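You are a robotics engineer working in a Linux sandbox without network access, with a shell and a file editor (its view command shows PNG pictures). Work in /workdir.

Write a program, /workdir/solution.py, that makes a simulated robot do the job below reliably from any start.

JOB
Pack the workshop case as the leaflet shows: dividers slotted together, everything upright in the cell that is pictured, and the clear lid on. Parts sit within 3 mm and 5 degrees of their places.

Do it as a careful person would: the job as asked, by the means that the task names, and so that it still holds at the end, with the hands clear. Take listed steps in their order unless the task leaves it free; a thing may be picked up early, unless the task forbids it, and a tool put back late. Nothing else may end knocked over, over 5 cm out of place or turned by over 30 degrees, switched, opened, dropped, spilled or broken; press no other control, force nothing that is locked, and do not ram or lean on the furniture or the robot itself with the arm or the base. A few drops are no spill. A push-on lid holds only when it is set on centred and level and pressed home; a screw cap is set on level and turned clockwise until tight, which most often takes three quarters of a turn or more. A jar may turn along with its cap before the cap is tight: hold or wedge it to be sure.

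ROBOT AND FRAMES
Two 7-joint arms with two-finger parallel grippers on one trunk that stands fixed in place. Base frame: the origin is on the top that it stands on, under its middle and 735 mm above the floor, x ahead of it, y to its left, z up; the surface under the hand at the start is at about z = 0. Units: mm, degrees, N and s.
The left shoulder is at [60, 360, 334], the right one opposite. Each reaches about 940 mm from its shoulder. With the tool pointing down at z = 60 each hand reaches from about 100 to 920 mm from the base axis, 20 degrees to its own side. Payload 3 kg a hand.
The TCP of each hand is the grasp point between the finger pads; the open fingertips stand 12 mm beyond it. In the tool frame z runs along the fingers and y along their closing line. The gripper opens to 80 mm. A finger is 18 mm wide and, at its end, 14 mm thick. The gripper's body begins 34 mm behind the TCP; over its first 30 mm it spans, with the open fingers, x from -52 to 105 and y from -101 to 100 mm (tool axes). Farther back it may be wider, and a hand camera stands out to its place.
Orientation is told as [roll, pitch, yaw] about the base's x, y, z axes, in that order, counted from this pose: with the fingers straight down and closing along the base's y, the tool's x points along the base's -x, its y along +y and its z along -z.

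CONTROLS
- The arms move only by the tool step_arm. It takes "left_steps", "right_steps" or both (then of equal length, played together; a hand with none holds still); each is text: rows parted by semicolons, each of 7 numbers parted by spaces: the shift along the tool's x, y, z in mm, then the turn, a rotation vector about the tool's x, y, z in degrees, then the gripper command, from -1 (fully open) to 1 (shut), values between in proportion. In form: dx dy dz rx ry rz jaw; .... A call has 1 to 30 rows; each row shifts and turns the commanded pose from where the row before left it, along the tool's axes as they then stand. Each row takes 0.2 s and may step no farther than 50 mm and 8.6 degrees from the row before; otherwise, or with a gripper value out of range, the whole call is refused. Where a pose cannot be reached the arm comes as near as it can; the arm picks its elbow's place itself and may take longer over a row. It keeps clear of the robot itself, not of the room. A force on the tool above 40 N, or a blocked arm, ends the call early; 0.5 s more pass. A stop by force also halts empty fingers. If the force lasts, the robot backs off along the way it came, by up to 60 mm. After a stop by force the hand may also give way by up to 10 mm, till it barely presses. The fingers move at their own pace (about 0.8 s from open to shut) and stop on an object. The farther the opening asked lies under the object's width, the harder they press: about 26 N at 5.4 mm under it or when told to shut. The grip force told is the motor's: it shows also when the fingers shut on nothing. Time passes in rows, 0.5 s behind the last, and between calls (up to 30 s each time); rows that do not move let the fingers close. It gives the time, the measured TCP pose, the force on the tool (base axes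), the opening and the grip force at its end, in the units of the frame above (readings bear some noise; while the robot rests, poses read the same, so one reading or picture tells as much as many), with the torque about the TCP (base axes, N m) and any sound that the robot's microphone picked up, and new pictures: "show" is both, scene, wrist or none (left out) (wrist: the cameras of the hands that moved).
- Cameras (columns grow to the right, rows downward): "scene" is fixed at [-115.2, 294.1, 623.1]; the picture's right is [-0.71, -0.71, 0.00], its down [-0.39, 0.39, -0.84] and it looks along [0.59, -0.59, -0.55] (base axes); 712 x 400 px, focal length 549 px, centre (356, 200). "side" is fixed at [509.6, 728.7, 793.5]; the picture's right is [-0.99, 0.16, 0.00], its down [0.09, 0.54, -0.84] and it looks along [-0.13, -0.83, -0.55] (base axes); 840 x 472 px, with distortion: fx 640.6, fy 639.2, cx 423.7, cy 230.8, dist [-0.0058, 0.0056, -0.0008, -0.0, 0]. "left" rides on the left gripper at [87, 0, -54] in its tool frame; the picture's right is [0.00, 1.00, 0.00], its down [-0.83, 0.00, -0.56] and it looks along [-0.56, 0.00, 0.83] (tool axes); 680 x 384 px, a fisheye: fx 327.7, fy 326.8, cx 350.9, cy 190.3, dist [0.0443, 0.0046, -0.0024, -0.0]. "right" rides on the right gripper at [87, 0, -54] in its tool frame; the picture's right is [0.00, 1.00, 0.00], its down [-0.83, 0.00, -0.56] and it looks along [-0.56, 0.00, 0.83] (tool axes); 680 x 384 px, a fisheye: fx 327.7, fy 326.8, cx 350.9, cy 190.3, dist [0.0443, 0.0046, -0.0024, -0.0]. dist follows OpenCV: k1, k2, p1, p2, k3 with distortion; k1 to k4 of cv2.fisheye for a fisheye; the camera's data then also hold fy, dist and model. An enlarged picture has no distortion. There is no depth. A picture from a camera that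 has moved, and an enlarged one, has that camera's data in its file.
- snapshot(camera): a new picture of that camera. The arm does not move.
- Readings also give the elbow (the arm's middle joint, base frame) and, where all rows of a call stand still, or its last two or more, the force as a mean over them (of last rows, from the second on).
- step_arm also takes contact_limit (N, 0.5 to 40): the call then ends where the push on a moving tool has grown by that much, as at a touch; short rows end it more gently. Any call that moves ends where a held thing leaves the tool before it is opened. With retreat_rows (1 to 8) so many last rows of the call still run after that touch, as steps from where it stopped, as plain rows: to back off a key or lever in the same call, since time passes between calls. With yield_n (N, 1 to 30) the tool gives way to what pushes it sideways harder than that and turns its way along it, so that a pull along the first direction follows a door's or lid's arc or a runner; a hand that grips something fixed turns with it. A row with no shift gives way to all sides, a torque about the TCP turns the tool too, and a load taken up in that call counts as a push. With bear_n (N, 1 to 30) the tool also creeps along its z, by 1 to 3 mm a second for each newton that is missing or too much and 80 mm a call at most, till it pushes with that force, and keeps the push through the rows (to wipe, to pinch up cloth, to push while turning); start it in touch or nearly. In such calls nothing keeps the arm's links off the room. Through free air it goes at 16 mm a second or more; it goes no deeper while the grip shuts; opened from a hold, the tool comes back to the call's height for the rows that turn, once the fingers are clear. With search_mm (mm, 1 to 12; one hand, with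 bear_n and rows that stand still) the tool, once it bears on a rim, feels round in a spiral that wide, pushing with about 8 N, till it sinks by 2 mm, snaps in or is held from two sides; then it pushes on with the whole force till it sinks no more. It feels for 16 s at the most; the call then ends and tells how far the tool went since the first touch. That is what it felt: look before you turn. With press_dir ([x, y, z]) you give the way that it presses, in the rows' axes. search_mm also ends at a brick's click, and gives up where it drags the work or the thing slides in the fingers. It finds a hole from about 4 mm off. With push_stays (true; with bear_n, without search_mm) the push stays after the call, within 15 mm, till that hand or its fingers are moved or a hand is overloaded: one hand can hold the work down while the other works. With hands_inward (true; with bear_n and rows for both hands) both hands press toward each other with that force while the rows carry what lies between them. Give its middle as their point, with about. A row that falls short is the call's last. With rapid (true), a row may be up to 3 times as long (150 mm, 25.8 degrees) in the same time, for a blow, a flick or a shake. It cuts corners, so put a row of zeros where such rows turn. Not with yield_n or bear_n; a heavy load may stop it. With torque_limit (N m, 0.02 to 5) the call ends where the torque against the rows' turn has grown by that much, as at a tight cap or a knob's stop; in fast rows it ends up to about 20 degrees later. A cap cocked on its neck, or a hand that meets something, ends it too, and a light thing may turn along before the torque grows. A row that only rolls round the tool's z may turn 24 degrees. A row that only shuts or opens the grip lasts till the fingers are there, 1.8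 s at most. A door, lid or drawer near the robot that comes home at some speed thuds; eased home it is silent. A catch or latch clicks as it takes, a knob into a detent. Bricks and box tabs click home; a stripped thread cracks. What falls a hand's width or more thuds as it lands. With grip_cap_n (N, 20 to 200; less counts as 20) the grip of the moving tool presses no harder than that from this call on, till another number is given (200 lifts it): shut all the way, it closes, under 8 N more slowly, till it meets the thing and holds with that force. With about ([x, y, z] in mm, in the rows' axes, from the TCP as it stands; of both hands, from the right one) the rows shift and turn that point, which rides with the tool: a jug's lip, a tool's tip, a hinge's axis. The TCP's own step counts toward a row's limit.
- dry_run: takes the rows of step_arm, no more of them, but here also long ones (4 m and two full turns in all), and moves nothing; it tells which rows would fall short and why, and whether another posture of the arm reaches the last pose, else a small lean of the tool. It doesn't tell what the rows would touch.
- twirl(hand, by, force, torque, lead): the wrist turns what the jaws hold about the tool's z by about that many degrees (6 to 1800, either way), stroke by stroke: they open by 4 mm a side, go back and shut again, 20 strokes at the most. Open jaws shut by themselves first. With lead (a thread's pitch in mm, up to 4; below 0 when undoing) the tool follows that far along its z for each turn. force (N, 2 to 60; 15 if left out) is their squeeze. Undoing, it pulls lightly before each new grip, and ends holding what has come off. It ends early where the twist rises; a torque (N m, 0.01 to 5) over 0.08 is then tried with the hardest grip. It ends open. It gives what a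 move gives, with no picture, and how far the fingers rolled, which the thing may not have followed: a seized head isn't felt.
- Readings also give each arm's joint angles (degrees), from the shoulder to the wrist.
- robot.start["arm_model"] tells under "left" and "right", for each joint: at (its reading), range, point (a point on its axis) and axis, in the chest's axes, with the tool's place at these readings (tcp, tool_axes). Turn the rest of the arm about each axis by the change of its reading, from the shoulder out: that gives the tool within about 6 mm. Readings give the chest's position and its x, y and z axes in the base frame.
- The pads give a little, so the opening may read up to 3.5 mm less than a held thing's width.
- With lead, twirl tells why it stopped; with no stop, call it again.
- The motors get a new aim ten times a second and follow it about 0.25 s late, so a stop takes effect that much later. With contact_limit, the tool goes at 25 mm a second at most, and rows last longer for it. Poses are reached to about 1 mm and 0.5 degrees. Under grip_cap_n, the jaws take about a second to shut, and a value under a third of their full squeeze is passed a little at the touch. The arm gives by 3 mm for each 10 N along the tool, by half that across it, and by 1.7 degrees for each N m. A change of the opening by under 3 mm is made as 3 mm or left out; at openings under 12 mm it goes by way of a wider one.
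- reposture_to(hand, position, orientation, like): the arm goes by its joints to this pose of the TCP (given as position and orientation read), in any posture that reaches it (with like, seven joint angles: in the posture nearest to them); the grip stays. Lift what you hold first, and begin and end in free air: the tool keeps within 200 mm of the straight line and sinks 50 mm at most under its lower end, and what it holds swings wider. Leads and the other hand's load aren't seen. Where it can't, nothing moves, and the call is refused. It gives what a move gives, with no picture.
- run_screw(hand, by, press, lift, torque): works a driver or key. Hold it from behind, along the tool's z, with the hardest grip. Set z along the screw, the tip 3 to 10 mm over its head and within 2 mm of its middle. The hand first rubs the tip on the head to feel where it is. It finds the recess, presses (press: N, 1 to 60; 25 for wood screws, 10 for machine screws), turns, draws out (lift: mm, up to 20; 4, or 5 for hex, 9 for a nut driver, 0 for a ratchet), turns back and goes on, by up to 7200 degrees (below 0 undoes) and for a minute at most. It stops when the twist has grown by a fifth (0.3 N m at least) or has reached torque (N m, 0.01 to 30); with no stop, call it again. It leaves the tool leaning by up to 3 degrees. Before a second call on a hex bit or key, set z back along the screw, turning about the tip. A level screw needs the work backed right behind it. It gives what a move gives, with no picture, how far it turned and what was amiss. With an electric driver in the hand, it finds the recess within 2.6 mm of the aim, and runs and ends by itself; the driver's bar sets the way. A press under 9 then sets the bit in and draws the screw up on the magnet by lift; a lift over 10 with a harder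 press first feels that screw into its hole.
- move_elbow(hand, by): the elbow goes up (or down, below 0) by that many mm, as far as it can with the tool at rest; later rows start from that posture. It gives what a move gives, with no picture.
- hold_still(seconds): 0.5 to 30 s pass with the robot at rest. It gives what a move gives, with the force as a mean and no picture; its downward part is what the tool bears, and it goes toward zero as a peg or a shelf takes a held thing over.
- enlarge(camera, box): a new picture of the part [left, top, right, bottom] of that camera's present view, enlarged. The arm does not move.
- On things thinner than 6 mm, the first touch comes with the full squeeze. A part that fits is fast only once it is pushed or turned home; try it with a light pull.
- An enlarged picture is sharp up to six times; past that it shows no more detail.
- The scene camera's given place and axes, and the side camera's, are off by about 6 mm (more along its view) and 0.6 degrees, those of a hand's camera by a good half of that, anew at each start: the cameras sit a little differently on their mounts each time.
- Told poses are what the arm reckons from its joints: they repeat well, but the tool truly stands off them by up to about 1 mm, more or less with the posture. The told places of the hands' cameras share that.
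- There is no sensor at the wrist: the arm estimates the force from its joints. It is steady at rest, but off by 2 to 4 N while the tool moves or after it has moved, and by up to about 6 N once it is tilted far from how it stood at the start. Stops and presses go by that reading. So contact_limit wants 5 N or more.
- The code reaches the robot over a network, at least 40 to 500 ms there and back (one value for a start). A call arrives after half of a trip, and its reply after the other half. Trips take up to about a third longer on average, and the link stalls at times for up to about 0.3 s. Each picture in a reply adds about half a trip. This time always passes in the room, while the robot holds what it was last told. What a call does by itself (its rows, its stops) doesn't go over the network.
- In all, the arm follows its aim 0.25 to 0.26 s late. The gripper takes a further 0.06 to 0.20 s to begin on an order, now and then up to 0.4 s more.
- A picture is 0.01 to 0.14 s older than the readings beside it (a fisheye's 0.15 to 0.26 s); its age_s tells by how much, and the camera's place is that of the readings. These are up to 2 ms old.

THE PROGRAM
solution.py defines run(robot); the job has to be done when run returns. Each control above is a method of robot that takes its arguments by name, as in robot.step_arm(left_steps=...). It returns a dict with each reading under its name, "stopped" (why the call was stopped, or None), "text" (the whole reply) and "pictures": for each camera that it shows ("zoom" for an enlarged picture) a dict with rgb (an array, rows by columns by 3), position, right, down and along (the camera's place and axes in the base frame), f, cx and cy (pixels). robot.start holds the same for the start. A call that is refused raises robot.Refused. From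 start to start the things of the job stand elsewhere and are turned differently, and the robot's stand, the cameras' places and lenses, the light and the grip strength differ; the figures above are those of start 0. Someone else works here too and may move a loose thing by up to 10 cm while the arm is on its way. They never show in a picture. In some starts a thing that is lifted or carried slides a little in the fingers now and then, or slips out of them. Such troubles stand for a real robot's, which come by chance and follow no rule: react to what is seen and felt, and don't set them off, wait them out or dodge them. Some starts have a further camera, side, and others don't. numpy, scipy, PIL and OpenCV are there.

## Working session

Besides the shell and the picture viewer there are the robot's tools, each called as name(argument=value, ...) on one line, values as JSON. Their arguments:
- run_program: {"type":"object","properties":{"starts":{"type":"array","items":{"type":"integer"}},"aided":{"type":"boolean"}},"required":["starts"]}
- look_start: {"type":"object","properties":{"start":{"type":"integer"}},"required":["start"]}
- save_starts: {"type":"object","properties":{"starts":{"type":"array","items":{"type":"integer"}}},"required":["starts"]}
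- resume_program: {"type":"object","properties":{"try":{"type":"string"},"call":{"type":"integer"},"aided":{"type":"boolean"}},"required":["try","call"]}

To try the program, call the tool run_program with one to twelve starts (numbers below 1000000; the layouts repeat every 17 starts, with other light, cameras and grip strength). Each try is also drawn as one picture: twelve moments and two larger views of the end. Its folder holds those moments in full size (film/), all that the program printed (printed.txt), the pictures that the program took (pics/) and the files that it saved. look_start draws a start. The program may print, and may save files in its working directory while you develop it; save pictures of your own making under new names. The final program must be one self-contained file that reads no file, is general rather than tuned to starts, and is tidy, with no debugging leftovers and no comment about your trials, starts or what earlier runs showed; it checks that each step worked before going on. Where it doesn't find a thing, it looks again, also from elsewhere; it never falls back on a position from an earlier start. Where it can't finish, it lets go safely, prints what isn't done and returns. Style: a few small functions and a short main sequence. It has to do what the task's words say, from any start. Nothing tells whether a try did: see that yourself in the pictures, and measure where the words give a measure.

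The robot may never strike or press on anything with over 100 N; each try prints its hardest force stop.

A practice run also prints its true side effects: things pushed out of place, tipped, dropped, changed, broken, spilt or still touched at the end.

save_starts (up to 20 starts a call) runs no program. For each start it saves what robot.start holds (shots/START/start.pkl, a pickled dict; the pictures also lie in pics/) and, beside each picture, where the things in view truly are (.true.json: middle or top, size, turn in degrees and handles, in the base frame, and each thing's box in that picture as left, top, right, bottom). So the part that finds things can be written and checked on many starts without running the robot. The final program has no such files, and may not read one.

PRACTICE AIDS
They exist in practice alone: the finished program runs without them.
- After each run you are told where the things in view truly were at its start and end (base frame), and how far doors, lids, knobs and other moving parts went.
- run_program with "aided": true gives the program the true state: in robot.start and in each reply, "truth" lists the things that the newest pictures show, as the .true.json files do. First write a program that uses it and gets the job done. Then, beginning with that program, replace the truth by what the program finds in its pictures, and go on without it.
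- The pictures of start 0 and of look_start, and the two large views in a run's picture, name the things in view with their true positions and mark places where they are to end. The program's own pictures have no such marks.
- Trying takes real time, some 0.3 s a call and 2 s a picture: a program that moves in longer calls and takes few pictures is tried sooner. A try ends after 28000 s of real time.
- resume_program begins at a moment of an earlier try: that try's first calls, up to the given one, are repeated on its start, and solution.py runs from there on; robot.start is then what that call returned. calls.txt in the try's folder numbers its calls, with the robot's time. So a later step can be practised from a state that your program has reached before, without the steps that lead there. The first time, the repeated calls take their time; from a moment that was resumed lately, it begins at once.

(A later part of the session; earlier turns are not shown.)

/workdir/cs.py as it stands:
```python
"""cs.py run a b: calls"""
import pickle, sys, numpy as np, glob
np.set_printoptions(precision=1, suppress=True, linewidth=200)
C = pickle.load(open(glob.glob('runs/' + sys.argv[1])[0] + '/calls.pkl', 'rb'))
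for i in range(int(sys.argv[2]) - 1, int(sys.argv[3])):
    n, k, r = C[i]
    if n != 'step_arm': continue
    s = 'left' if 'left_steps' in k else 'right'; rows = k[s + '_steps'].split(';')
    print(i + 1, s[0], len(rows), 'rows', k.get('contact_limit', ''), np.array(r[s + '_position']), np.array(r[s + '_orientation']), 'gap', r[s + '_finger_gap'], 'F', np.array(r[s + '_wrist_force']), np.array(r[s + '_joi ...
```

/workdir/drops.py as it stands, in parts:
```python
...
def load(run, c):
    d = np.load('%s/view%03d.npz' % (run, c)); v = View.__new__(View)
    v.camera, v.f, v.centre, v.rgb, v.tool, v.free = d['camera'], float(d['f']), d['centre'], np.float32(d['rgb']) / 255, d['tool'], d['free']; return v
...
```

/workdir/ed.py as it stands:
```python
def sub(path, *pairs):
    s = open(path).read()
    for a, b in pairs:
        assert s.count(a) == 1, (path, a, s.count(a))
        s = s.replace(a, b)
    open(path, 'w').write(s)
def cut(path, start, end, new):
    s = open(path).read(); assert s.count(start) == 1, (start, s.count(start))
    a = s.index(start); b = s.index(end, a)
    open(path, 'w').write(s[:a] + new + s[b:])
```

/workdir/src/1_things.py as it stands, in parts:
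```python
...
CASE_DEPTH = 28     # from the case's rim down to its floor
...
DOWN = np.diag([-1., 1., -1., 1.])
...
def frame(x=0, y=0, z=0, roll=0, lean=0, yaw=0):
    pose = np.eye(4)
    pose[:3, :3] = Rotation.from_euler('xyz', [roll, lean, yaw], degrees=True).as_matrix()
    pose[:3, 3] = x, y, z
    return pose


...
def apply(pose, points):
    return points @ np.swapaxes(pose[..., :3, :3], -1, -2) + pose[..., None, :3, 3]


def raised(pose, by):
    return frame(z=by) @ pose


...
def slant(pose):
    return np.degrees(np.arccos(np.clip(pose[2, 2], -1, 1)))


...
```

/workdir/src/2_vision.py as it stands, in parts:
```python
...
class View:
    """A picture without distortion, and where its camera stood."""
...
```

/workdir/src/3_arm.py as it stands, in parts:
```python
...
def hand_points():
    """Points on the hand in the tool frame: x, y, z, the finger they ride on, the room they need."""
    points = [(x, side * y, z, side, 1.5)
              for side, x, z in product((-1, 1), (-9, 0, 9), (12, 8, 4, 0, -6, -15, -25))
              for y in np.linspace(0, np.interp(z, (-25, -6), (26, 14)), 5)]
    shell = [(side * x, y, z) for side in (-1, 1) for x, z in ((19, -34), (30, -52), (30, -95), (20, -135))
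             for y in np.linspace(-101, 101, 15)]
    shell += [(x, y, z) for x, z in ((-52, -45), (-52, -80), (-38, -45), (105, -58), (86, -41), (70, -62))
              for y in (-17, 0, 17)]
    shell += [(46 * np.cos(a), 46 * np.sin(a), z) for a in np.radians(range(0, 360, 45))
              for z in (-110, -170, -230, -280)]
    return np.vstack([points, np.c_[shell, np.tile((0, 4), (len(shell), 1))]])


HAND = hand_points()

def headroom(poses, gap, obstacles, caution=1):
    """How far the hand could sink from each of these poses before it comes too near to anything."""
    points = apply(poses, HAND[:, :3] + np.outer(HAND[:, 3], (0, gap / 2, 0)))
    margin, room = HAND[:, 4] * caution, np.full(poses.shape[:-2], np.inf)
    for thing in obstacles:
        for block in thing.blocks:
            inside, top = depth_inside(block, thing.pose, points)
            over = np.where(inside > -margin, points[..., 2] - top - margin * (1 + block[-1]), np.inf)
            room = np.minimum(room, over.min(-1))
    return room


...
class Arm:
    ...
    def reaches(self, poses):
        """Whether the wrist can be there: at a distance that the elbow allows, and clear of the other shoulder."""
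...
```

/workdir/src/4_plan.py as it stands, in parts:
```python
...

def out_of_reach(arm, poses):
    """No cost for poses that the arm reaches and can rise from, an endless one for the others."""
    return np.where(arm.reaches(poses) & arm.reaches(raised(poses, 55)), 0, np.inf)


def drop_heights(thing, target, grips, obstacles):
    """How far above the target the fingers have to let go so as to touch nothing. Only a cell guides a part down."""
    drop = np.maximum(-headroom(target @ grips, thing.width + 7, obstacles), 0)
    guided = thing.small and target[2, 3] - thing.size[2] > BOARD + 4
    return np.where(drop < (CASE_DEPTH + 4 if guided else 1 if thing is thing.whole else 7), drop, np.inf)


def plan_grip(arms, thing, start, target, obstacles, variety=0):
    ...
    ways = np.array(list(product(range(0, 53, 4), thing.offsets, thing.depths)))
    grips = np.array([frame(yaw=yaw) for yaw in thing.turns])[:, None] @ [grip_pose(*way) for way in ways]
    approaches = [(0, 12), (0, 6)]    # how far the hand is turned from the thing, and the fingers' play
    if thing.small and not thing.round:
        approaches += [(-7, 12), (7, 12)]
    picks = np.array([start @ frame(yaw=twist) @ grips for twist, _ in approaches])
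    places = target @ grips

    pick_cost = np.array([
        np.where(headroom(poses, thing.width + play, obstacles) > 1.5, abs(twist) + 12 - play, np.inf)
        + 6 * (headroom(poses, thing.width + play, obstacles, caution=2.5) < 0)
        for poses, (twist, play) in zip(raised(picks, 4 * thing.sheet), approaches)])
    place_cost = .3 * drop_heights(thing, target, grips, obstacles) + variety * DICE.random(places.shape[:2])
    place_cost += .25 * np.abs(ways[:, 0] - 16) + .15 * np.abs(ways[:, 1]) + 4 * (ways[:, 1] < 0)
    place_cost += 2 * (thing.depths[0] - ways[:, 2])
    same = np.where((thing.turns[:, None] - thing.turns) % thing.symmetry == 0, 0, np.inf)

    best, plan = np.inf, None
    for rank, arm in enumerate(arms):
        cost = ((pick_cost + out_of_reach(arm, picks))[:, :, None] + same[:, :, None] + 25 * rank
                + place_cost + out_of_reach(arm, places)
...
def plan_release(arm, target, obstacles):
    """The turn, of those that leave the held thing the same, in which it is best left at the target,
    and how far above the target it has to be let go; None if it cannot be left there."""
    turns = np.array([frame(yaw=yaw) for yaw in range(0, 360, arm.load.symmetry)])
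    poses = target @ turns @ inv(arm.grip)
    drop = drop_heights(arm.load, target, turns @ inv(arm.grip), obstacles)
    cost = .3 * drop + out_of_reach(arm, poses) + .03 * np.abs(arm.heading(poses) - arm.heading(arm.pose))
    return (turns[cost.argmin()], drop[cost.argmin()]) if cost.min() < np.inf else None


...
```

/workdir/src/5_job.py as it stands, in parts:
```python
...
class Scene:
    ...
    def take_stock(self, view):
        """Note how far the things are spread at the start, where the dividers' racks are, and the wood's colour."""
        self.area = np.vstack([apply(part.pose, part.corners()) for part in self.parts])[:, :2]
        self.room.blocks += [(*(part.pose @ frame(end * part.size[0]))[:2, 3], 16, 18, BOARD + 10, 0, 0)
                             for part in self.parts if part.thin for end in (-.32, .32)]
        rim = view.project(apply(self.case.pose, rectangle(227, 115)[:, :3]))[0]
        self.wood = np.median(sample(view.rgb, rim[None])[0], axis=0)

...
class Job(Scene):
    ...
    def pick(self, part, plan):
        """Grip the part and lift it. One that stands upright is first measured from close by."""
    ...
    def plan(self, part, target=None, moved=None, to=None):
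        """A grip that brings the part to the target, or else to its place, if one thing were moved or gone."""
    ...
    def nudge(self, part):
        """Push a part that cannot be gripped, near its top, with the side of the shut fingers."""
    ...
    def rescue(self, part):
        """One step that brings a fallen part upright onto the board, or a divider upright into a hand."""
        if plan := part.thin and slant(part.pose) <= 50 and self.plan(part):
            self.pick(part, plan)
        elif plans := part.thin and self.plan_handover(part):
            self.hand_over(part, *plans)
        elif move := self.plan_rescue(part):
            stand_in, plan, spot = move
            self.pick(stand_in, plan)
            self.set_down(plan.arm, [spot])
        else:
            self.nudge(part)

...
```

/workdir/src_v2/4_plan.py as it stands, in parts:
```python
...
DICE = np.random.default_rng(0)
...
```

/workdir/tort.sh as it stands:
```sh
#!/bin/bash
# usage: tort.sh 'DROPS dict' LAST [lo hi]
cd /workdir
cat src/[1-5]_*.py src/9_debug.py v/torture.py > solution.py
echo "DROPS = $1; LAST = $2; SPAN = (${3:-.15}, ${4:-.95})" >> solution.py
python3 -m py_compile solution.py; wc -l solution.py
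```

```bash
cd /workdir && python3 cs.py 037_start13 267 273; python3 cs.py 037_start13 308 311; python3 cs.py 037_start11 301 306;  python3 cs.py 037_start11 515 530; python3 cs.py 037_start15 86 90;  python3 ov.py 037_start13 v/a.png 266
```

```text
267 r 13 rows  [ 419.2 -539.9  450. ] [-0.1 -0.1  0. ] gap 0.0 F [-1.1 -0.8 -0.4]  
268 l 17 rows  [ 431.2 -211.7   71.5] [ 0.1 16.   0.4] gap 35.0 F [-0.3 -0.1  1.5]  
269 l 1 rows  [ 432.3 -210.6   67.7] [ 0.  15.9  0.3] gap 35.0 F [-0.5 -0.1  1.2]  
270 l 8 rows 7 [ 432.7 -211.2   30.4] [ 0.  15.9  0.4] gap 35.0 F [-1.2 -0.2  1.3]  
271 l 8 rows 7 [ 432.4 -212.    27.9] [-0.4 15.7  0.2] gap 34.7 F [-1.5  1.2  2.8]  stopped in row 5 (left hand): the force on the tool changed 
272 l 1 rows  [ 432.2 -210.8   65.8] [ 0.3 16.3  0.4] gap 35.0 F [-1.1  0.6  0.1]  
273 l 2 rows  [ 432.3 -211.1  140.6] [ 0.2 16.3  0.4] gap 35.0 F [-0.8  0.1  1.1]  
308 l 1 rows  [ 433.1 -211.1   66.8] [-0.1 16.1  0.5] gap 35.0 F [-0.4  0.6  0.4]  
309 l 8 rows 7 [ 432.7 -211.5   29.6] [ 0.2 15.7  0.6] gap 35.0 F [-0.7  0.6  1.3]  
310 l 8 rows 7 [ 432.7 -211.5   27.1] [-0.4 15.8 -0.1] gap 34.7 F [-1.3  1.1  2.7]  stopped in row 7 (left hand): the force on the tool changed 
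311 l 1 rows  [ 431.5 -210.4   65.8] [ 0.  16.1  0.5] gap 35.0 F [-0.9  1.1 -0.4]  
301 r 13 rows  [ 419.7 -540.8  449.9] [ 0.2  0.  -0.1] gap 34.8 F [ 0.  -2.4  3.7]  
302 l 17 rows  [ 431.6 -207.5   71.9] [ 0.  16.3  5.5] gap 39.8 F [-1.1 -0.9  1.1]  
303 l 1 rows  [ 432.5 -207.8   67.7] [ 0.2 15.7  5.5] gap 39.8 F [-0.2 -1.1  0.9]  
304 l 8 rows 7 [ 432.1 -207.7   29.8] [ 0.  16.2  5.4] gap 39.8 F [0.1 0.  0.7]  
305 l 8 rows 7 [ 432.1 -208.    22.2] [ 0.  16.2  5.4] gap 40.0 F [-0.2  1.8  1.1]  stopped in row 8 (left hand): the force on the tool changed 
306 l 1 rows  [ 432.2 -207.9   22.3] [-0.4 15.9  5.3] gap 26.8 F [0.2 1.2 1.4]  
515 r 2 rows  [ 430.2 -105.3   84.8] [-0.3 23.9  0.2] gap 2.5 F [ 0.7 -4.2  3.1]  
516 r 6 rows  [ 432.8 -130.1   85.3] [ 0.  23.8  5.6] gap 2.5 F [ 0.5 -2.5  1.8]  
517 r 9 rows 7 [ 433.1 -130.8   44.2] [-0.4 23.7  4.9] gap 2.5 F [ 2.4 -3.1  1.7]  
518 r 9 rows 7 [ 433.8 -129.2   34.2] [-0.4 23.8  5.4] gap 2.5 F [ 0.9 -1.6  2.6]  stopped in row 8 (right hand): the force on the tool changed
519 r 1 rows  [ 433.8 -129.2   34.1] [-0.4 23.8  5.4] gap 14.5 F [ 1.  -1.6  1.9]  
521 r 2 rows  [ 433.3 -129.3   84.4] [-0.3 23.7  5.5] gap 14.5 F [ 0.1 -2.2  2.2]  
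522 r 6 rows  [ 433.3 -131.2   84.6] [-0.2 24.4  5. ] gap 14.5 F [ 2.1 -2.7  2. ]  
525 r 1 rows  [ 430.2 -129.9   79.7] [ 0.1 23.9  4.6] gap 14.5 F [ 1.  -2.8  4.6]  
526 r 8 rows 7 [ 429.7 -131.1   42.3] [ 0.1 23.9  4.1] gap 14.5 F [ 0.4 -4.1  2.8]  
527 r 6 rows 7 [ 429.2 -130.3   34.8] [ 0.1 23.9  4.6] gap 14.5 F [ 1.6 -2.3  2.1]  
528 r 1 rows  [ 429.2 -130.3   34.7] [ 0.1 23.9  4.5] gap 0.0 F [ 3.5 -2.1  0. ]  
530 l 1 rows  [401.4 249.8 360.2] [  0.1   0.2 -90. ] gap 43.8 F [-0.1  0.6 -0.4]  
86 r 18 rows  [ 260.5 -229.5   52.7] [ 0.3 28.2 90. ] gap 0.0 F [-0.5 -0.3 -0.4]  
87 r 5 rows 7 [ 261.2 -229.4   31.3] [-0.3 28.1 90.2] gap 0.0 F [-0.7 -1.1 -0.9]  
88 r 8 rows 7 [ 261.4 -229.8   23.2] [ 0.3 28.2 90.4] gap 0.0 F [ 0.9 -0.5 -0.3]  stopped in row 7 (right hand): the force on the tool passed 
89 r 11 rows 10 [ 289.6 -229.8   24.2] [ 0.3 28.2 90.4] gap 0.0 F [-0.5 -0.9 -1.1]  
90 r 2 rows  [ 289.6 -229.8   74.6] [ 0.3 28.1 90.4] gap 0.0 F [-0.2  0.2 -2.4]  
```

View /workdir/v/a.png

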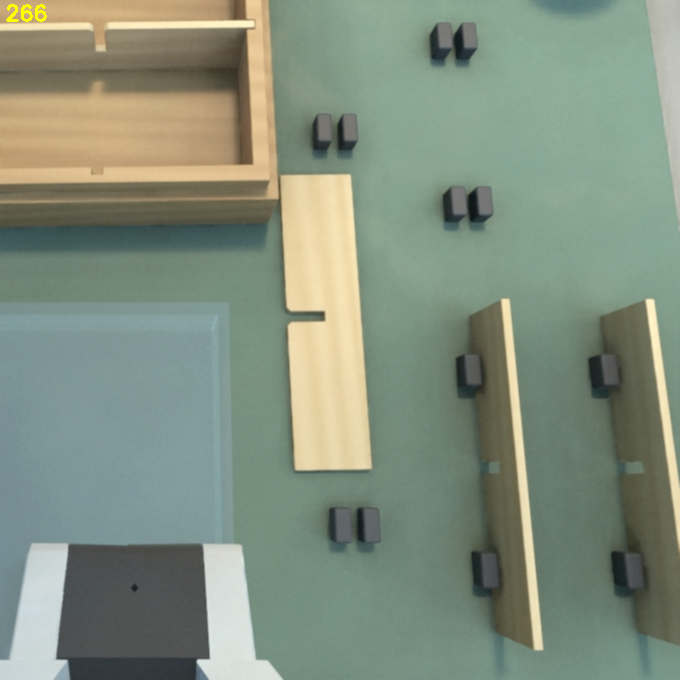

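```bash
cd /workdir && python3 - <<'EOF'
from ed import *
sub('src/3_arm.py',
("def headroom(poses, gap, obstacles, caution=1):", "def headroom(poses, gap, obstacles, caution=1, tips=12):"),
('''before it comes too near to anything."""
    points = apply(poses, HAND[:, :3] + np.outer(HAND[:, 3], (0, gap / 2, 0)))
''', '''before it comes too near to anything.

    The fingers count only as far as tips beyond the grasp point.
    """
    points = apply(poses, np.minimum(HAND[:, :3], (np.inf, np.inf, tips)) + np.outer(HAND[:, 3], (0, gap / 2, 0)))
'''))
sub('src/4_plan.py',
("def out_of_reach(arm, poses):", "def out_of_reach(arm, poses, rise=55):"),
("arm.reaches(raised(poses, 55))", "arm.reaches(raised(poses, rise))"),
("def drop_heights(thing, target, grips, obstacles):", "def drop_heights(thing, target, grips, obstacles, slack=0):"),
("""    return np.where(drop < (CASE_DEPTH + 4 if guided else 1 if thing is thing.whole else 7), drop, np.inf)""",
 """    return np.where(drop - slack < (CASE_DEPTH + 4 if guided else 1 if thing is thing.whole else 7), drop, np.inf)"""),
("""    pick_cost = np.array([
        np.where(headroom(poses, thing.width + play, obstacles) > 1.5, abs(twist) + 12 - play, np.inf)
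        + 6 * (headroom(poses, thing.width + play, obstacles, caution=2.5) < 0)
        for poses, (twist, play) in zip(raised(picks, 4 * thing.sheet), approaches)])
""", """    tips = 7 if thing.sheet else 12
    pick_cost = np.array([
        np.where(headroom(poses, thing.width + play, obstacles, 1, tips) > 1.5, abs(twist) + 12 - play, np.inf)
        + 6 * (headroom(poses, thing.width + play, obstacles, 2.5, tips) < 0)
        for poses, (twist, play) in zip(picks, approaches)])
"""),
("""    drop = drop_heights(arm.load, target, turns @ inv(arm.grip), obstacles)
    cost = .3 * drop + out_of_reach(arm, poses) +""", """    drop = drop_heights(arm.load, target, turns @ inv(arm.grip), obstacles, slack=2)
    cost = .3 * drop + out_of_reach(arm, poses, 40) +"""))
sub('src/5_job.py',
("""        if plan := part.thin and slant(part.pose) <= 50 and self.plan(part):
            self.pick(part, plan)
""", """        if DICE.random() < (self.setbacks - 2) / 10:    # the same grip would only fail again
            self.nudge(part)
        elif plan := part.thin and slant(part.pose) <= 50 and self.plan(part):
            self.pick(part, plan)
"""))
EOF
timeout 550 python3 h13.py '037*' | cut -c1-170
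```

```text
runs/037_start11
1 long divider [ 362.3 -312.5   43.4  -90.     0.   -56.8] slant 90: handover left head -57 world roll/lean [0. 0.] rel lean 0 at [31.  0.  9.] 0.3s
3 short divider [ 314.  -275.7   42.4  -90.     0.   178.5] slant 90: move 90 right head -2 world roll/lean [ 0. 16.] rel lean 16 at [-1.  0. 11.] to [ 257. -187.  -90.] 
5 short divider [ 292.4 -274.4   41.5  -80.4    0.6 -176.6] slant 80: nudge from right [ 359.3 -238.9   82.4   -0.    28.   110.8] 1.6s
7 short divider [ 283.9 -253.5   42.7  -90.     0.  -169.4] slant 90: move 90 right head 11 world roll/lean [ 0. 16.] rel lean 16 at [-13.   0.  11.] to [ 245. -187.  -85
9 short divider [ 365.2 -235.1    9.5  -90.     0.   -84.3] slant 90: move 90 right head -84 world roll/lean [0. 4.] rel lean 4 at [-11.   0.  10.] to [ 401. -211.    5.]
11 short divider [ 401.3 -210.7    9.5  -90.     0.     5.4] slant 90: handover left head 5 world roll/lean [0. 8.] rel lean 8 at [31.  0. 10.] 0.2s
13 short divider [ 340.1 -306.6   42.4  -90.     0.    13.1] slant 90: move 90 right head 13 world roll/lean [-0. 12.] rel lean 12 at [13.  0. 11.] to [ 365. -235.   95.]
15 short divider [ 366.1 -235.     9.5  -90.     0.   -84.3] slant 90: move 90 right head -84 world roll/lean [0. 8.] rel lean 8 at [-11.   0.  10.] to [ 401. -211.    5.
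17 short divider [ 401.8 -210.5    9.5  -90.     0.     4.9] slant 90: handover left head 5 world roll/lean [0. 4.] rel lean 4 at [35.  0. 10.] 0.2s
19 short divider [ 462.2 -138.4   15.4  -72.    -1.9 -175.8] slant 72: nudge from right [ 419.4 -174.2   54.6    0.    20.   -59.7] 47.6s
21 short divider [ 438.1 -140.3   15.1  -66.2   -0.1  179.4] slant 66: nudge from right [ 437.8 -172.5   54.1   -0.    24.    -0.6] 45.7s
23 short divider [ 437.9 -129.5    9.5  -90.     0.   179.7] slant 90: handover left head -180 world roll/lean [ 0. 16.] rel lean 16 at [43.  0. 11.] 0.1s
25 short divider [ 379.7 -224.     9.5  -90.     0.     3.4] slant 90: move 90 right head 3 world roll/lean [0. 4.] rel lean 4 at [ 9.  0. 10.] to [ 377. -235.   95.] 2.6
27 short divider [ 377.2 -236.2    9.5  -90.     0.    95.2] slant 90: handover left head -265 world roll/lean [ 0. 16.] rel lean 16 at [31.  0. 11.] 0.1s
runs/037_start13
1 long divider [ 311.7 -354.9   30.8  -91.1   -7.9   99.2] slant 91: handover left head -261 world roll/lean [-1.  8.] rel lean 16 at [31.  0. 11.] 0.3s
3 short divider [ 303.9 -281.4   42.8  -90.     0.   175.7] slant 90: move 90 right head -4 world roll/lean [ 0. 16.] rel lean 16 at [-1.  0. 11.] to [ 257. -187.  -90.] 
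5 short divider [ 303.5 -261.5   42.4  -90.     0.    -2.2] slant 90: move 90 right head -2 world roll/lean [-0.  4.] rel lean 4 at [37.  0. 10.] to [ 401. -211.    1.] 2
7 short divider [ 313.9 -254.6   43.   -90.     0.   158.4] slant 90: move 90 left head -22 world roll/lean [ 0. 16.] rel lean 16 at [-1.  0. 11.] to [ 401. -211.    1.] 
9 short divider [ 401.1 -211.4    9.5  -90.     0.     0.4] slant 90: handover left head 0 world roll/lean [ 0. 16.] rel lean 16 at [31.  0. 11.] 0.2s
11 short divider [ 401.2 -211.4    9.5  -90.     0.     0.4] slant 90: handover left head 0 world roll/lean [ 0. 12.] rel lean 12 at [31.  0. 11.] 0.2s
13 short divider [ 401.1 -211.4    9.5  -90.     0.     0.3] slant 90: handover left head 0 world roll/lean [-0. 12.] rel lean 12 at [31.  0. 11.] 0.2s
15 short divider [ 401.1 -211.3    9.5  -90.     0.     0.5] slant 90: handover left head 0 world roll/lean [-0. 12.] rel lean 12 at [31.  0. 11.] 0.2s
runs/037_start15
1 long divider [ 393.  -228.     9.5  -90.     0.  -180. ] slant 90: nudge from right [ 261.  -229.4   52.8    0.    28.    90. ] 9.9s
3 long divider [ 416.2 -228.5    9.5  -90.     0.  -179.9] slant 90: handover left head -180 world roll/lean [ 0. 12.] rel lean 12 at [31.  0. 11.] 0.3s
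5 short divider [ 257.6 -341.    43.2  -90.     0.  -178.9] slant 90: move 90 left head 1 world roll/lean [-0. 20.] rel lean 20 at [ 7. -0. 11.] to [ 365. -234.   91.] 43
7 short divider [ 363.8 -234.2    9.5  -90.     0.    90.9] slant 90: handover left head -269 world roll/lean [0. 8.] rel lean 8 at [51.  0. 10.] 0.2s
9 short divider [ 350.7 -310.5   37.9  -82.2  -28.   162. ] slant 83: move 90 right head -14 world roll/lean [-10.  44.] rel lean 16 at [51. -0. 11.] to [ 365. -282.   91
11 short divider [ 376.2 -269.5    9.5  -90.     0.    90.2] slant 90: handover left head -270 world roll/lean [ 0. 16.] rel lean 16 at [39.  0. 11.] 0.1s
13 short divider [ 384.3 -281.8   42.3  -90.     0.  -174.3] slant 90: move 90 right head 6 world roll/lean [0. 8.] rel lean 8 at [51. -0. 10.] to [ 377. -282.   91.] 2.3
15 short divider [ 376.4 -269.7    9.5  -90.     0.    91. ] slant 90: handover left head -269 world roll/lean [-0. 16.] rel lean 16 at [39.  0. 11.] 0.1s
runs/037_start5
1 long divider [ 335.1 -276.8   43.   -90.     0.   122.4] slant 90: handover left head -238 world roll/lean [ 0. 12.] rel lean 12 at [31.  0. 11.] 0.3s
3 short divider [ 300.5 -158.3   22.     0.     0.     1.3] slant 0: direct right head 1 world roll/lean [ 0. 28.] rel lean 28 at [24.  0. -1.] 0.1s
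5 short divider [ 435.7 -155.6   22.     0.     0.     1. ] slant 0: direct right head 1 world roll/lean [ 0. 28.] rel lean 28 at [24.  0. -1.] 0.1s
7 short divider [ 311.6 -389.7   44.4  -90.     0.  -179.9] slant 90: move 90 right head 0 world roll/lean [-0. 16.] rel lean 16 at [-1.  0. 11.] to [ 379. -204. -179.] 6
9 short divider [ 378.6 -203.2    9.5  -90.     0.  -179.2] slant 90: handover left head -179 world roll/lean [ 0. 16.] rel lean 16 at [31.  0. 11.] 0.1s
```

```bash
cd /workdir && cat mc.py; ls shots/0; python3 - <<'EOF'
import json,glob
f=glob.glob('/workdir/shots/0/pics/*true.json')[0]; d=json.load(open(f)); print(f); print(str(d)[:700])
EOF
```

```text
"""offline planner check: mc.py [n seed]"""
import time, sys, pickle, random
exec(''.join(open(f'src/{n}.py').read() for n in ('1_things', '2_vision', '3_arm', '4_plan', '5_job')))
note = lambda *a: None
class Rb:
    class Refused(Exception): pass
START = pickle.load(open('shots/0/start.pkl', 'rb'))
B = {0: (307, -370, 0), 1: (250, -363, 1), 2: (287, -369, 1.3), 3: (298, -374, 1.6), 4: (263, -375, 1.9), 5: (290, -375, .9)}
LF = {0: (544, -371, 0), 1: (521, -373, 5.5), 2: (545, -370, 0), 3: (545, -370, 0), 4: (527, -362, -2), 5: (546, -393, 0)}
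N = dict(zip(['case', 'long divider', 's0', 's1', 's2', 'pink cube', 'yellow cube', 'green cube', 'blue cube', 'timer', 'pin tub', 'red roll', 'magnet tub', 'green roll', 'lid'],
 [(307,-370,90),(402,-205,0),(457,-105,0),(457,-155,0),(322,-155,0),(492,-550,0),(327,-632,0),(242,-550,0),(492,-632,0),(327,-550,-90),(409,-632,0),(409,-550,0),(232,-102,0),(242,-632,0),(467,-370,-90)]))
class Sim(Job):
    def use(s, arm): pass
    def withdraw(s): pass
    def survey(s): pass
    def draw_case(s, arm, start, shift):
        s.locate(s.case, s.case.pose @ frame(y=shift)); s.out.append("DRAW %s %d" % (arm.side, shift))
    def pick(s, part, plan):
        if s.tick(part): raise Trouble('moved')
        arm = plan.arm; arm.pose = part.pose @ frame(yaw=plan.twist) @ plan.grip; arm.load = part; arm.grip = inv(plan.grip)
        s.setbacks_at_pick = s.setbacks
        s.out.append('%s %s ψ%.0f θ%.0f' % (part.name[:7], arm.side[0], arm.heading(arm.pose), figures(arm.pose @ DOWN)[4]))
    def put_in(s, arm, turn, drop):
        if s.tick(s.case): raise Trouble('case moved')
        p = arm.load; p.pose = s.case.pose @ p.place @ turn; s.packed.append(p); arm.load = None
        s.out[-1] += '→%.0f d%.0f' % (arm.heading(p.pose @ inv(arm.grip)), drop)
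    def set_down(s, arm, spots=()):
        part = arm.load
        if part.thin: s.out.append('DIVIDER DOWN'); raise RuntimeError('divider')
        for spot in chain(spots, s.free_spots(part)):
            turn, drop = plan_release(arm, spot, s.obstacles()) or (None, np.inf)
            if drop < 1: part.pose = spot @ turn; arm.load = None; s.out[-1] += '→ASIDE%s' % spot[:2, 3].round(); return
        raise Trouble('no room')
    def tick(s, nxt):
        s.n += 1
        if s.n != s.when: return
        for _ in range(300):
            th = random.choice([nxt] * 20 + [s.case] + [t for t in s.loose() if not t.thin])
            if th.thin: continue
            a, d = random.uniform(0, 6.283), random.uniform(28, 100)
            pose = frame(d * np.cos(a), d * np.sin(a)) @ th.pose @ frame(yaw=random.uniform(-s.turn, s.turn) * (1 if th.small else .3))
            g = np.array(list(product(np.linspace(-.5, .5, 60) * (th.size[0] + 10), np.linspace(-.5, .5, 30) * (th.size[1] + 10), [0]))); g = apply(pose, g)
            loc = apply(inv(s.board), g)
            if np.any(np.abs(loc[:, 0] - 60) > 175) or np.any(np.abs(loc[:, 1]) > 320): continue
            if any(np.any(depth_inside((0, 0, *o.size[:2], 0, 0, 0), o.pose, g)[0] >= 0) for o in [s.case] + s.loose() if o is not th): continue
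            if np.any(depth_inside(s.leaflet.blocks[0], s.leaflet.pose, g)[0] >= 0): continue
            s.locate(th, pose); s.out.append('<%s to %s>' % (th.name, figures(pose)[[0, 1, 5]].round())); return True
def setup(lay, when):
    rb = Rb(); rb.start = START; j = Sim(rb); j.out = []; j.n = 0; j.when = when; k = 0; j.turn = 15
    j.board = frame(*B[lay][:2], yaw=B[lay][2])
    for th in [j.case] + j.parts:
        n = N[th.name] if th.name in N else N['s%d' % k]; k += th.name not in N
        th.pose = j.board @ frame(n[0] - 307, n[1] + 370, 8 + th.size[2], yaw=n[2] + 180 * (th is j.case))
    j.leaflet.pose = frame(*LF[lay][:2], yaw=LF[lay][2]); j.take_stock()
    return j
def finish(j):
    import io, contextlib
    for p in j.parts:
        f = io.StringIO()
        try:
            with contextlib.redirect_stdout(f): ok = j.pack(p)
        except RuntimeError: ok = False
        if not ok: j.out.append('FAIL ' + f.getvalue()[-100:]); return False, j.out
    return True, j.out
if __name__ == '__main__':
    if len(sys.argv) == 1:
        for lay in range(6):
            t0 = time.time(); ok, out = finish(setup(lay, -5)); print(lay, ok, '; '.join(out), '%.0fs' % (time.time() - t0))
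        j = setup(1, -5); y = j.parts[5]; y.pose = frame(291, -617, 54, yaw=1); t0 = time.time(); ok, out = finish(j); print('deadlock', ok, '; '.join(out), '%.0fs' % (time.time() - t0))
    else:
        random.seed(int(sys.argv[2])); bad = 0
        for i in range(int(sys.argv[1])):
            lay = random.choice([0] * 6 + [1, 2, 3, 4, 5]); t0 = time.time(); ok, out = finish(setup(lay, random.choice(range(1, 29))))
            if not ok or time.time() - t0 > 25: bad += not ok; print(i, 'L', lay, ok, [o for o in out if o[0] == '<'], out[-3:], '%.0fs' % (time.time() - t0), flush=True)
        print('bad', bad)
pics
start.pkl
/workdir/shots/0/pics/000_side.true.json
{'time_s': 0.0, 'things': [{'name': 'workshop case', 'centre': [307.0, -370.0, 25.0], 'size': [241.0, 129.0, 34.0], 'yaw': -90.0, 'tilt': 0, 'foot_top_z': [8.0, 42.0], 'box': [399, 209, 479, 291]}, {'name': 'long divider', 'centre': [402.0, -205.0, 22.0], 'size': [226.0, 3.0, 28.0], 'yaw': 0.0, 'tilt': 0, 'foot_top_z': [8.0, 36.0], 'box': [340, 289, 461, 313]}, {'name': 'short divider', 'centre': [457.0, -155.0, 22.0], 'size': [114.0, 3.0, 28.0], 'yaw': 0.0, 'tilt': 0, 'foot_top_z': [8.0, 36.0], 'box': [343, 312, 406, 331]}, {'name': 'short divider', 'centre': [457.0, -105.0, 22.0], 'size': [114.0, 3.0, 28.0], 'yaw': 0.0, 'tilt': 0, 'foot_top_z': [8.0, 36.0], 'box': [344, 331, 410, 350]}, {'
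```

```bash
cd /workdir && python3 - <<'EOF'
from ed import *
sub('src/3_arm.py', ("(12, 8, 4, 0, -6, -15, -25))", "(12, 8, 4, 0, -6, -12, -17, -21, -25))"))
sub('mc.py', ("        s.setbacks_at_pick = s.setbacks\n", ""),
 ("j.take_stock()", "j.take_stock(FAKE)"),
 ("class Sim(Job):", "FAKE = View.__new__(View); FAKE.camera = frame(300, -370, 500) @ DOWN; FAKE.f = 300; FAKE.centre = np.array([300, 300]); FAKE.rgb = np.ones((600, 600, 3), np.float32)\nclass Sim(Job):"),
 ("            if drop < 1:", "            if drop < 3:"))
EOF
timeout 500 python3 mc.py | cut -c1-520; python3 h13.py 037_start13 9
```

```text
0 True long di l ψ-180 θ16→-270 d0; short d r ψ0 θ36→-0 d0; short d r ψ0 θ24→-0 d0; short d r ψ0 θ24→-0 d0; pink cu r ψ0 θ16→-0 d0; yellow  r ψ90 θ36→90 d0; green c r ψ0 θ16→-0 d16; blue cu r ψ-90 θ0→ASIDE[ 497. -619.]; blue cu r ψ-90 θ4→-0 d16; pin tub r ψ60 θ36→15 d0; timer r ψ0 θ24→-0 d18; red rol r ψ0 θ24→-0 d28; magnet  r ψ-30 θ20→-30 d0; green r r ψ60 θ36→30 d6; lid l ψ-270 θ24→-270 d0 12s
1 True DRAW right 25; long di l ψ-179 θ16→-269 d0; short d r ψ1 θ28→1 d0; short d r ψ1 θ28→1 d0; short d r ψ1 θ28→1 d0; pink cu r ψ1 θ16→1 d0; yellow  r ψ-89 θ0→ASIDE[ 423. -554.]; yellow  r ψ91 θ20→1 d16; green c r ψ1 θ32→1 d16; blue cu r ψ91 θ28→-89 d0; pin tub r ψ61 θ28→31 d1; timer r ψ1 θ32→1 d16; red rol r ψ1 θ32→1 d28; magnet  r ψ-14 θ28→-14 d0; green r r ψ46 θ52→46 d13; lid l ψ-269 θ16→-269 d0 18s
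2 True long di l ψ-179 θ16→-269 d0; short d r ψ1 θ36→1 d0; short d r ψ1 θ28→1 d0; short d r ψ1 θ28→1 d0; pink cu r ψ1 θ16→1 d0; yellow  r ψ91 θ32→1 d16; green c r ψ1 θ20→1 d16; blue cu r ψ84 θ28→-89 d0; pin tub r ψ61 θ32→31 d1; timer r ψ1 θ28→1 d18; red rol r ψ1 θ28→1 d28; magnet  r ψ1 θ24→1 d0; green r r ψ46 θ44→46 d6; lid l ψ-269 θ16→-269 d0 6s
3 True long di l ψ-178 θ16→-268 d0; short d r ψ2 θ36→2 d0; short d r ψ2 θ28→2 d0; short d r ψ2 θ28→2 d0; pink cu r ψ2 θ16→2 d0; yellow  r ψ92 θ36→2 d16; green c r ψ2 θ16→2 d16; blue cu r ψ-88 θ0→ASIDE[ 480. -637.]; blue cu r ψ92 θ40→-88 d0; pin tub r ψ62 θ36→17 d0; timer r ψ2 θ28→2 d18; red rol r ψ-13 θ24→-13 d28; magnet  r ψ-28 θ20→-28 d0; green r r ψ62 θ40→47 d5; lid l ψ-268 θ20→-268 d0 13s
4 True DRAW right 22; long di l ψ-178 θ16→-268 d0; short d r ψ2 θ36→2 d0; short d r ψ2 θ28→2 d0; short d r ψ2 θ28→2 d0; pink cu r ψ2 θ16→2 d0; yellow  r ψ85 θ32→2 d16; green c r ψ2 θ28→2 d16; blue cu r ψ92 θ36→-88 d0; pin tub r ψ62 θ36→17 d0; timer r ψ2 θ28→2 d18; red rol r ψ2 θ28→2 d28; magnet  r ψ2 θ24→2 d0; green r r ψ-88 θ0→ASIDE[ 203. -627.]; green r r ψ47 θ44→47 d6; lid l ψ-268 θ16→-268 d0 8s
5 True long di l ψ-179 θ16→-269 d0; short d r ψ1 θ36→1 d0; short d r ψ1 θ28→1 d0; short d r ψ1 θ28→1 d0; pink cu r ψ1 θ16→1 d0; yellow  r ψ91 θ36→1 d15; green c r ψ1 θ20→1 d16; blue cu r ψ-89 θ0→ASIDE[ 475. -625.]; blue cu r ψ98 θ24→-89 d0; pin tub r ψ61 θ36→16 d0; timer r ψ1 θ28→1 d18; red rol r ψ1 θ28→1 d28; magnet  r ψ1 θ24→1 d0; green r r ψ61 θ52→61 d13; lid l ψ-269 θ20→-269 d0 12s
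deadlock True DRAW right 25; long di l ψ-179 θ16→-269 d0; short d r ψ1 θ28→1 d0; short d r ψ1 θ28→1 d0; short d r ψ1 θ28→1 d0; pink cu r ψ1 θ16→1 d0; pin tub r ψ46 θ48→ASIDE[ 363. -626.]; yellow  r ψ84 θ16→1 d16; green c r ψ1 θ32→1 d16; blue cu r ψ91 θ28→-89 d0; pin tub r ψ61 θ32→31 d1; timer r ψ1 θ32→1 d16; red rol r ψ1 θ32→1 d28; magnet  r ψ-14 θ28→-14 d0; green r r ψ46 θ52→46 d13; lid l ψ-269 θ16→-269 d0 14s
runs/037_start13
9 short divider [ 401.1 -211.4    9.5  -90.     0.     0.4] slant 90: move 90 right head 0 world roll/lean [-0. 12.] rel lean 12 at [-19.   0.  11.] to [ 401. -199.    1.] 4.4s
```

```bash
cd /workdir && ./tort.sh '{i:1 for i in range(8,14)}' 14; (timeout 3000 python3 mc.py 120 5 > v/mc5.txt 2>&1 &)
```

```text
1501 solution.py
```

run_program(starts=[3,8,12,14], aided=true)

```text
start 3: the program ran to its end; ended at 625 s after 394 calls; force stops 0; side effects: none; picture: runs/038_start3/film.png
truly, at the start (base frame, mm): workshop case middle [298.0, -374.0, 25.0], turned -88.0 degrees; long divider middle [389.0, -207.0, 22.0], turned 2.0 degrees; short divider middle [442.0, -155.0, 22.0], turned 2.0 degrees; short divider middle [441.0, -105.0, 22.0], turned 2.0 degrees; short divider middle [307.0, -159.0, 22.0], turned 2.0 degrees; pink note cube middle [488.0, -549.0, 31.0], turned -88.0 degrees; yellow note cube middle [326.0, -636.0, 31.0], turned -88.0 degrees; green note cube middle [238.0, -556.0, 31.0], turned -88.0 degrees; blue note cube middle [490.0, -631.0, 31.0], turned -88.0 degrees; pin tub middle [407.0, -633.0, 31.0], turned -88.0 degrees; timer middle [323.0, -554.0, 28.0], turned -88.0 degrees; magnet tub middle [216.0, -109.0, 31.0], turned -88.0 degrees; red sticker roll middle [405.0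, -551.0, 19.0], turned -88.0 degrees; green sticker roll middle [241.0, -638.0, 19.0], turned -88.0 degrees; clear lid middle [458.0, -370.0, 37.0], turned -88.0 degrees; blue ink cartridge middle [487.0, 15.0, 60.0], turned -90.0 degrees
truly, at the end (base frame, mm): workshop case middle [300.0, -374.0, 25.0], turned -88.0 degrees; long divider middle [301.0, -374.0, 28.0], turned -88.0 degrees; short divider middle [300.0, -373.0, 28.0], turned 2.0 degrees; short divider middle [302.0, -430.0, 28.0], turned 2.0 degrees; short divider middle [299.0, -317.0, 28.0], turned 2.0 degrees; pink note cube middle [325.0, -288.0, 37.0], turned -88.0 degrees; yellow note cube middle [328.0, -345.0, 37.0], turned -178.0 degrees; green note cube middle [330.0, -401.0, 37.0], turned -88.0 degrees; blue note cube middle [331.0, -457.0, 37.0], turned 92.0 degrees; pin tub middle [470.0, -535.0, 31.0], turned -70.0 degrees; timer middle [323.0, -554.0, 28.0], turned -88.0 degrees; magnet tub middle [216.0, -109.0, 31.0], turned -88.0 degrees; red sticker roll middle [405.0, -551.0, 19.0], turned -88.0 degrees; green sticker roll middle [241.0, -638.0, 19.0], turned -88.0 degrees; clear lid middle [458.0, -370.0, 37.0], turned -88.0 degrees; red barrel middle [487.0, 265.0, 55.0], turned -90.0 degrees
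dropped on purpose
the pin tub is not where it was looked for
the pin tub is not where it was looked for
the pin tub is not where it was looked for
the pin tub is not where it was looked for
Not packed: pin tub, timer, red roll, magnet tub, green roll, lid

start 8: the program ran to its end; ended at 1182 s after 727 calls; force stops 0; side effects: none; picture: runs/038_start8/film.png
truly, at the start (base frame, mm): workshop case middle [307.0, -370.0, 25.0], turned -90.0 degrees; long divider middle [402.0, -205.0, 22.0], turned 0.0 degrees; short divider middle [457.0, -155.0, 22.0], turned 0.0 degrees; short divider middle [457.0, -105.0, 22.0], turned 0.0 degrees; short divider middle [322.0, -155.0, 22.0], turned 0.0 degrees; pink note cube middle [492.0, -550.0, 31.0], turned -90.0 degrees; yellow note cube middle [327.0, -632.0, 31.0], turned -90.0 degrees; green note cube middle [242.0, -550.0, 31.0], turned -90.0 degrees; blue note cube middle [492.0, -632.0, 31.0], turned -90.0 degrees; pin tub middle [409.0, -632.0, 31.0], turned -90.0 degrees; timer middle [327.0, -550.0, 28.0], turned -90.0 degrees; magnet tub middle [232.0, -102.0, 31.0], turned -90.0 degrees; red sticker roll middle [409.0, -550.0, 19.0], turned -90.0 degrees; green sticker roll middle [242.0, -632.0, 19.0], turned -90.0 degrees; clear lid middle [467.0, -370.0, 37.0], turned -90.0 degrees; blue ink cartridge middle [487.0, 15.0, 60.0], turned -90.0 degrees
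truly, at the end (base frame, mm): workshop case middle [311.0, -375.0, 25.0], turned -91.0 degrees; long divider middle [312.0, -376.0, 28.0], turned -91.0 degrees; short divider middle [312.0, -319.0, 28.0], turned -1.0 degrees; short divider middle [310.0, -431.0, 28.0], turned -1.0 degrees; short divider middle [312.0, -376.0, 28.0], turned -1.0 degrees; pink note cube middle [340.0, -292.0, 37.0], turned -91.0 degrees; yellow note cube middle [340.0, -348.0, 37.0], turned -91.0 degrees; green note cube middle [339.0, -405.0, 37.0], turned -91.0 degrees; blue note cube middle [339.0, -461.0, 37.0], turned -1.0 degrees; pin tub middle [284.0, -291.0, 37.0], turned -156.0 degrees; timer middle [284.0, -346.0, 34.0], turned -91.0 degrees; magnet tub middle [233.0, -102.0, 31.0], turned -90.0 degrees; red sticker roll middle [302.0, -429.0, 65.0], turned -93.0 degrees; green sticker roll middle [242.0, -632.0, 19.0], turned -90.0 degrees; clear lid middle [468.0, -370.0, 37.0], turned -90.0 degrees; green work board middle [368.0, -370.0, 9.0], turned -90.0 degrees
something is in the way where the short divider was to stand
dropped on purpose
dropped on purpose
dropped on purpose
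-1.067 is not a number from -1 to 1
-1.067 is not a number from -1 to 1
-1.067 is not a number from -1 to 1
-1.067 is not a number from -1 to 1
-1.067 is not a number from -1 to 1
-1.067 is not a number from -1 to 1
-1.067 is not a number from -1 to 1
-1.067 is not a number from -1 to 1
Not packed: red roll, magnet tub, green roll, lid

start 12: the program ran to its end; ended at 1445 s after 698 calls; force stops 0; side effects: none; picture: runs/038_start12/film.png
truly, at the start (base frame, mm): workshop case middle [307.0, -370.0, 25.0], turned -90.0 degrees; long divider middle [402.0, -205.0, 22.0], turned 0.0 degrees; short divider middle [457.0, -155.0, 22.0], turned 0.0 degrees; short divider middle [457.0, -105.0, 22.0], turned 0.0 degrees; short divider middle [322.0, -155.0, 22.0], turned 0.0 degrees; pink note cube middle [492.0, -550.0, 31.0], turned -90.0 degrees; yellow note cube middle [327.0, -632.0, 31.0], turned -90.0 degrees; green note cube middle [242.0, -550.0, 31.0], turned -90.0 degrees; blue note cube middle [492.0, -632.0, 31.0], turned -90.0 degrees; pin tub middle [409.0, -632.0, 31.0], turned -90.0 degrees; timer middle [327.0, -550.0, 28.0], turned -90.0 degrees; magnet tub middle [232.0, -102.0, 31.0], turned -90.0 degrees; red sticker roll middle [409.0, -550.0, 19.0], turned -90.0 degrees; green sticker roll middle [242.0, -632.0, 19.0], turned -90.0 degrees; clear lid middle [467.0, -370.0, 37.0], turned -90.0 degrees; blue ink cartridge middle [487.0, 15.0, 60.0], turned -90.0 degrees
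truly, at the end (base frame, mm): workshop case middle [314.0, -373.0, 25.0], turned -91.0 degrees; long divider middle [314.0, -373.0, 28.0], turned -91.0 degrees; short divider middle [312.0, -429.0, 28.0], turned -1.0 degrees; short divider middle [313.0, -373.0, 28.0], turned -1.0 degrees; short divider middle [315.0, -316.0, 28.0], turned -1.0 degrees; pink note cube middle [343.0, -289.0, 37.0], turned -91.0 degrees; yellow note cube middle [343.0, -345.0, 37.0], turned -91.0 degrees; green note cube middle [342.0, -401.0, 37.0], turned -91.0 degrees; blue note cube middle [341.0, -456.0, 37.0], turned 0.0 degrees; pin tub middle [373.0, -519.0, 33.0], turned -84.0 degrees; timer middle [316.0, -549.0, 28.0], turned -73.0 degrees; magnet tub middle [233.0, -102.0, 31.0], turned -90.0 degrees; red sticker roll middle [416.0, -557.0, 19.0], turned -92.0 degrees; green sticker roll middle [243.0, -632.0, 19.0], turned -90.0 degrees; clear lid middle [468.0, -370.0, 37.0], turned -90.0 degrees; red barrel middle [487.0, 265.0, 55.0], turned -90.0 degrees
the short divider does not go in
the short divider does not go in
the short divider does not go in
dropped on purpose
the pin tub is not where it was looked for
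the pin tub is not where it was looked for
the pin tub is not where it was looked for
the pin tub is not where it was looked for
Not packed: pin tub, timer, red roll, magnet tub, green roll, lid

start 14: the program ran to its end; ended at 2101 s after 1082 calls; force stops 0; side effects: none; picture: runs/038_start14/film.png
truly, at the start (base frame, mm): workshop case middle [307.0, -370.0, 25.0], turned -90.0 degrees; long divider middle [402.0, -205.0, 22.0], turned 0.0 degrees; short divider middle [457.0, -155.0, 22.0], turned 0.0 degrees; short divider middle [457.0, -105.0, 22.0], turned 0.0 degrees; short divider middle [322.0, -155.0, 22.0], turned 0.0 degrees; pink note cube middle [492.0, -550.0, 31.0], turned -90.0 degrees; yellow note cube middle [327.0, -632.0, 31.0], turned -90.0 degrees; green note cube middle [242.0, -550.0, 31.0], turned -90.0 degrees; blue note cube middle [492.0, -632.0, 31.0], turned -90.0 degrees; pin tub middle [409.0, -632.0, 31.0], turned -90.0 degrees; timer middle [327.0, -550.0, 28.0], turned -90.0 degrees; magnet tub middle [232.0, -102.0, 31.0], turned -90.0 degrees; red sticker roll middle [409.0, -550.0, 19.0], turned -90.0 degrees; green sticker roll middle [242.0, -632.0, 19.0], turned -90.0 degrees; clear lid middle [467.0, -370.0, 37.0], turned -90.0 degrees; blue ink cartridge middle [487.0, 15.0, 60.0], turned -90.0 degrees
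truly, at the end (base frame, mm): workshop case middle [316.0, -377.0, 25.0], turned -93.0 degrees; long divider middle [316.0, -377.0, 28.0], turned -93.0 degrees; short divider middle [316.0, -377.0, 28.0], turned -3.0 degrees; short divider middle [319.0, -321.0, 28.0], turned -3.0 degrees; short divider middle [313.0, -433.0, 28.0], turned -3.0 degrees; pink note cube middle [348.0, -293.0, 37.0], turned -93.0 degrees; yellow note cube middle [345.0, -351.0, 37.0], turned -93.0 degrees; green note cube middle [344.0, -407.0, 37.0], turned -94.0 degrees; blue note cube middle [339.0, -461.0, 37.0], turned -3.0 degrees; pin tub middle [292.0, -292.0, 37.0], turned -82.0 degrees; timer middle [252.0, -211.0, 33.0], turned -94.0 degrees; magnet tub middle [233.0, -102.0, 31.0], turned -90.0 degrees; red sticker roll middle [410.0, -550.0, 19.0], turned -90.0 degrees; green sticker roll middle [243.0, -632.0, 19.0], turned -90.0 degrees; clear lid middle [468.0, -370.0, 37.0], turned -90.0 degrees; red barrel middle [487.0, 265.0, 55.0], turned -90.0 degrees
the short divider does not go in
the short divider does not go in
the short divider does not go in
the short divider has been moved
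the short divider does not go in
dropped on purpose
dropped on purpose
the timer lies where the hands do not get at it
the timer lies where the hands do not get at it
the timer is not where it was looked for
the right arm did not get where it should: out of reach
Not packed: timer, red roll, magnet tub, green roll, lid
```

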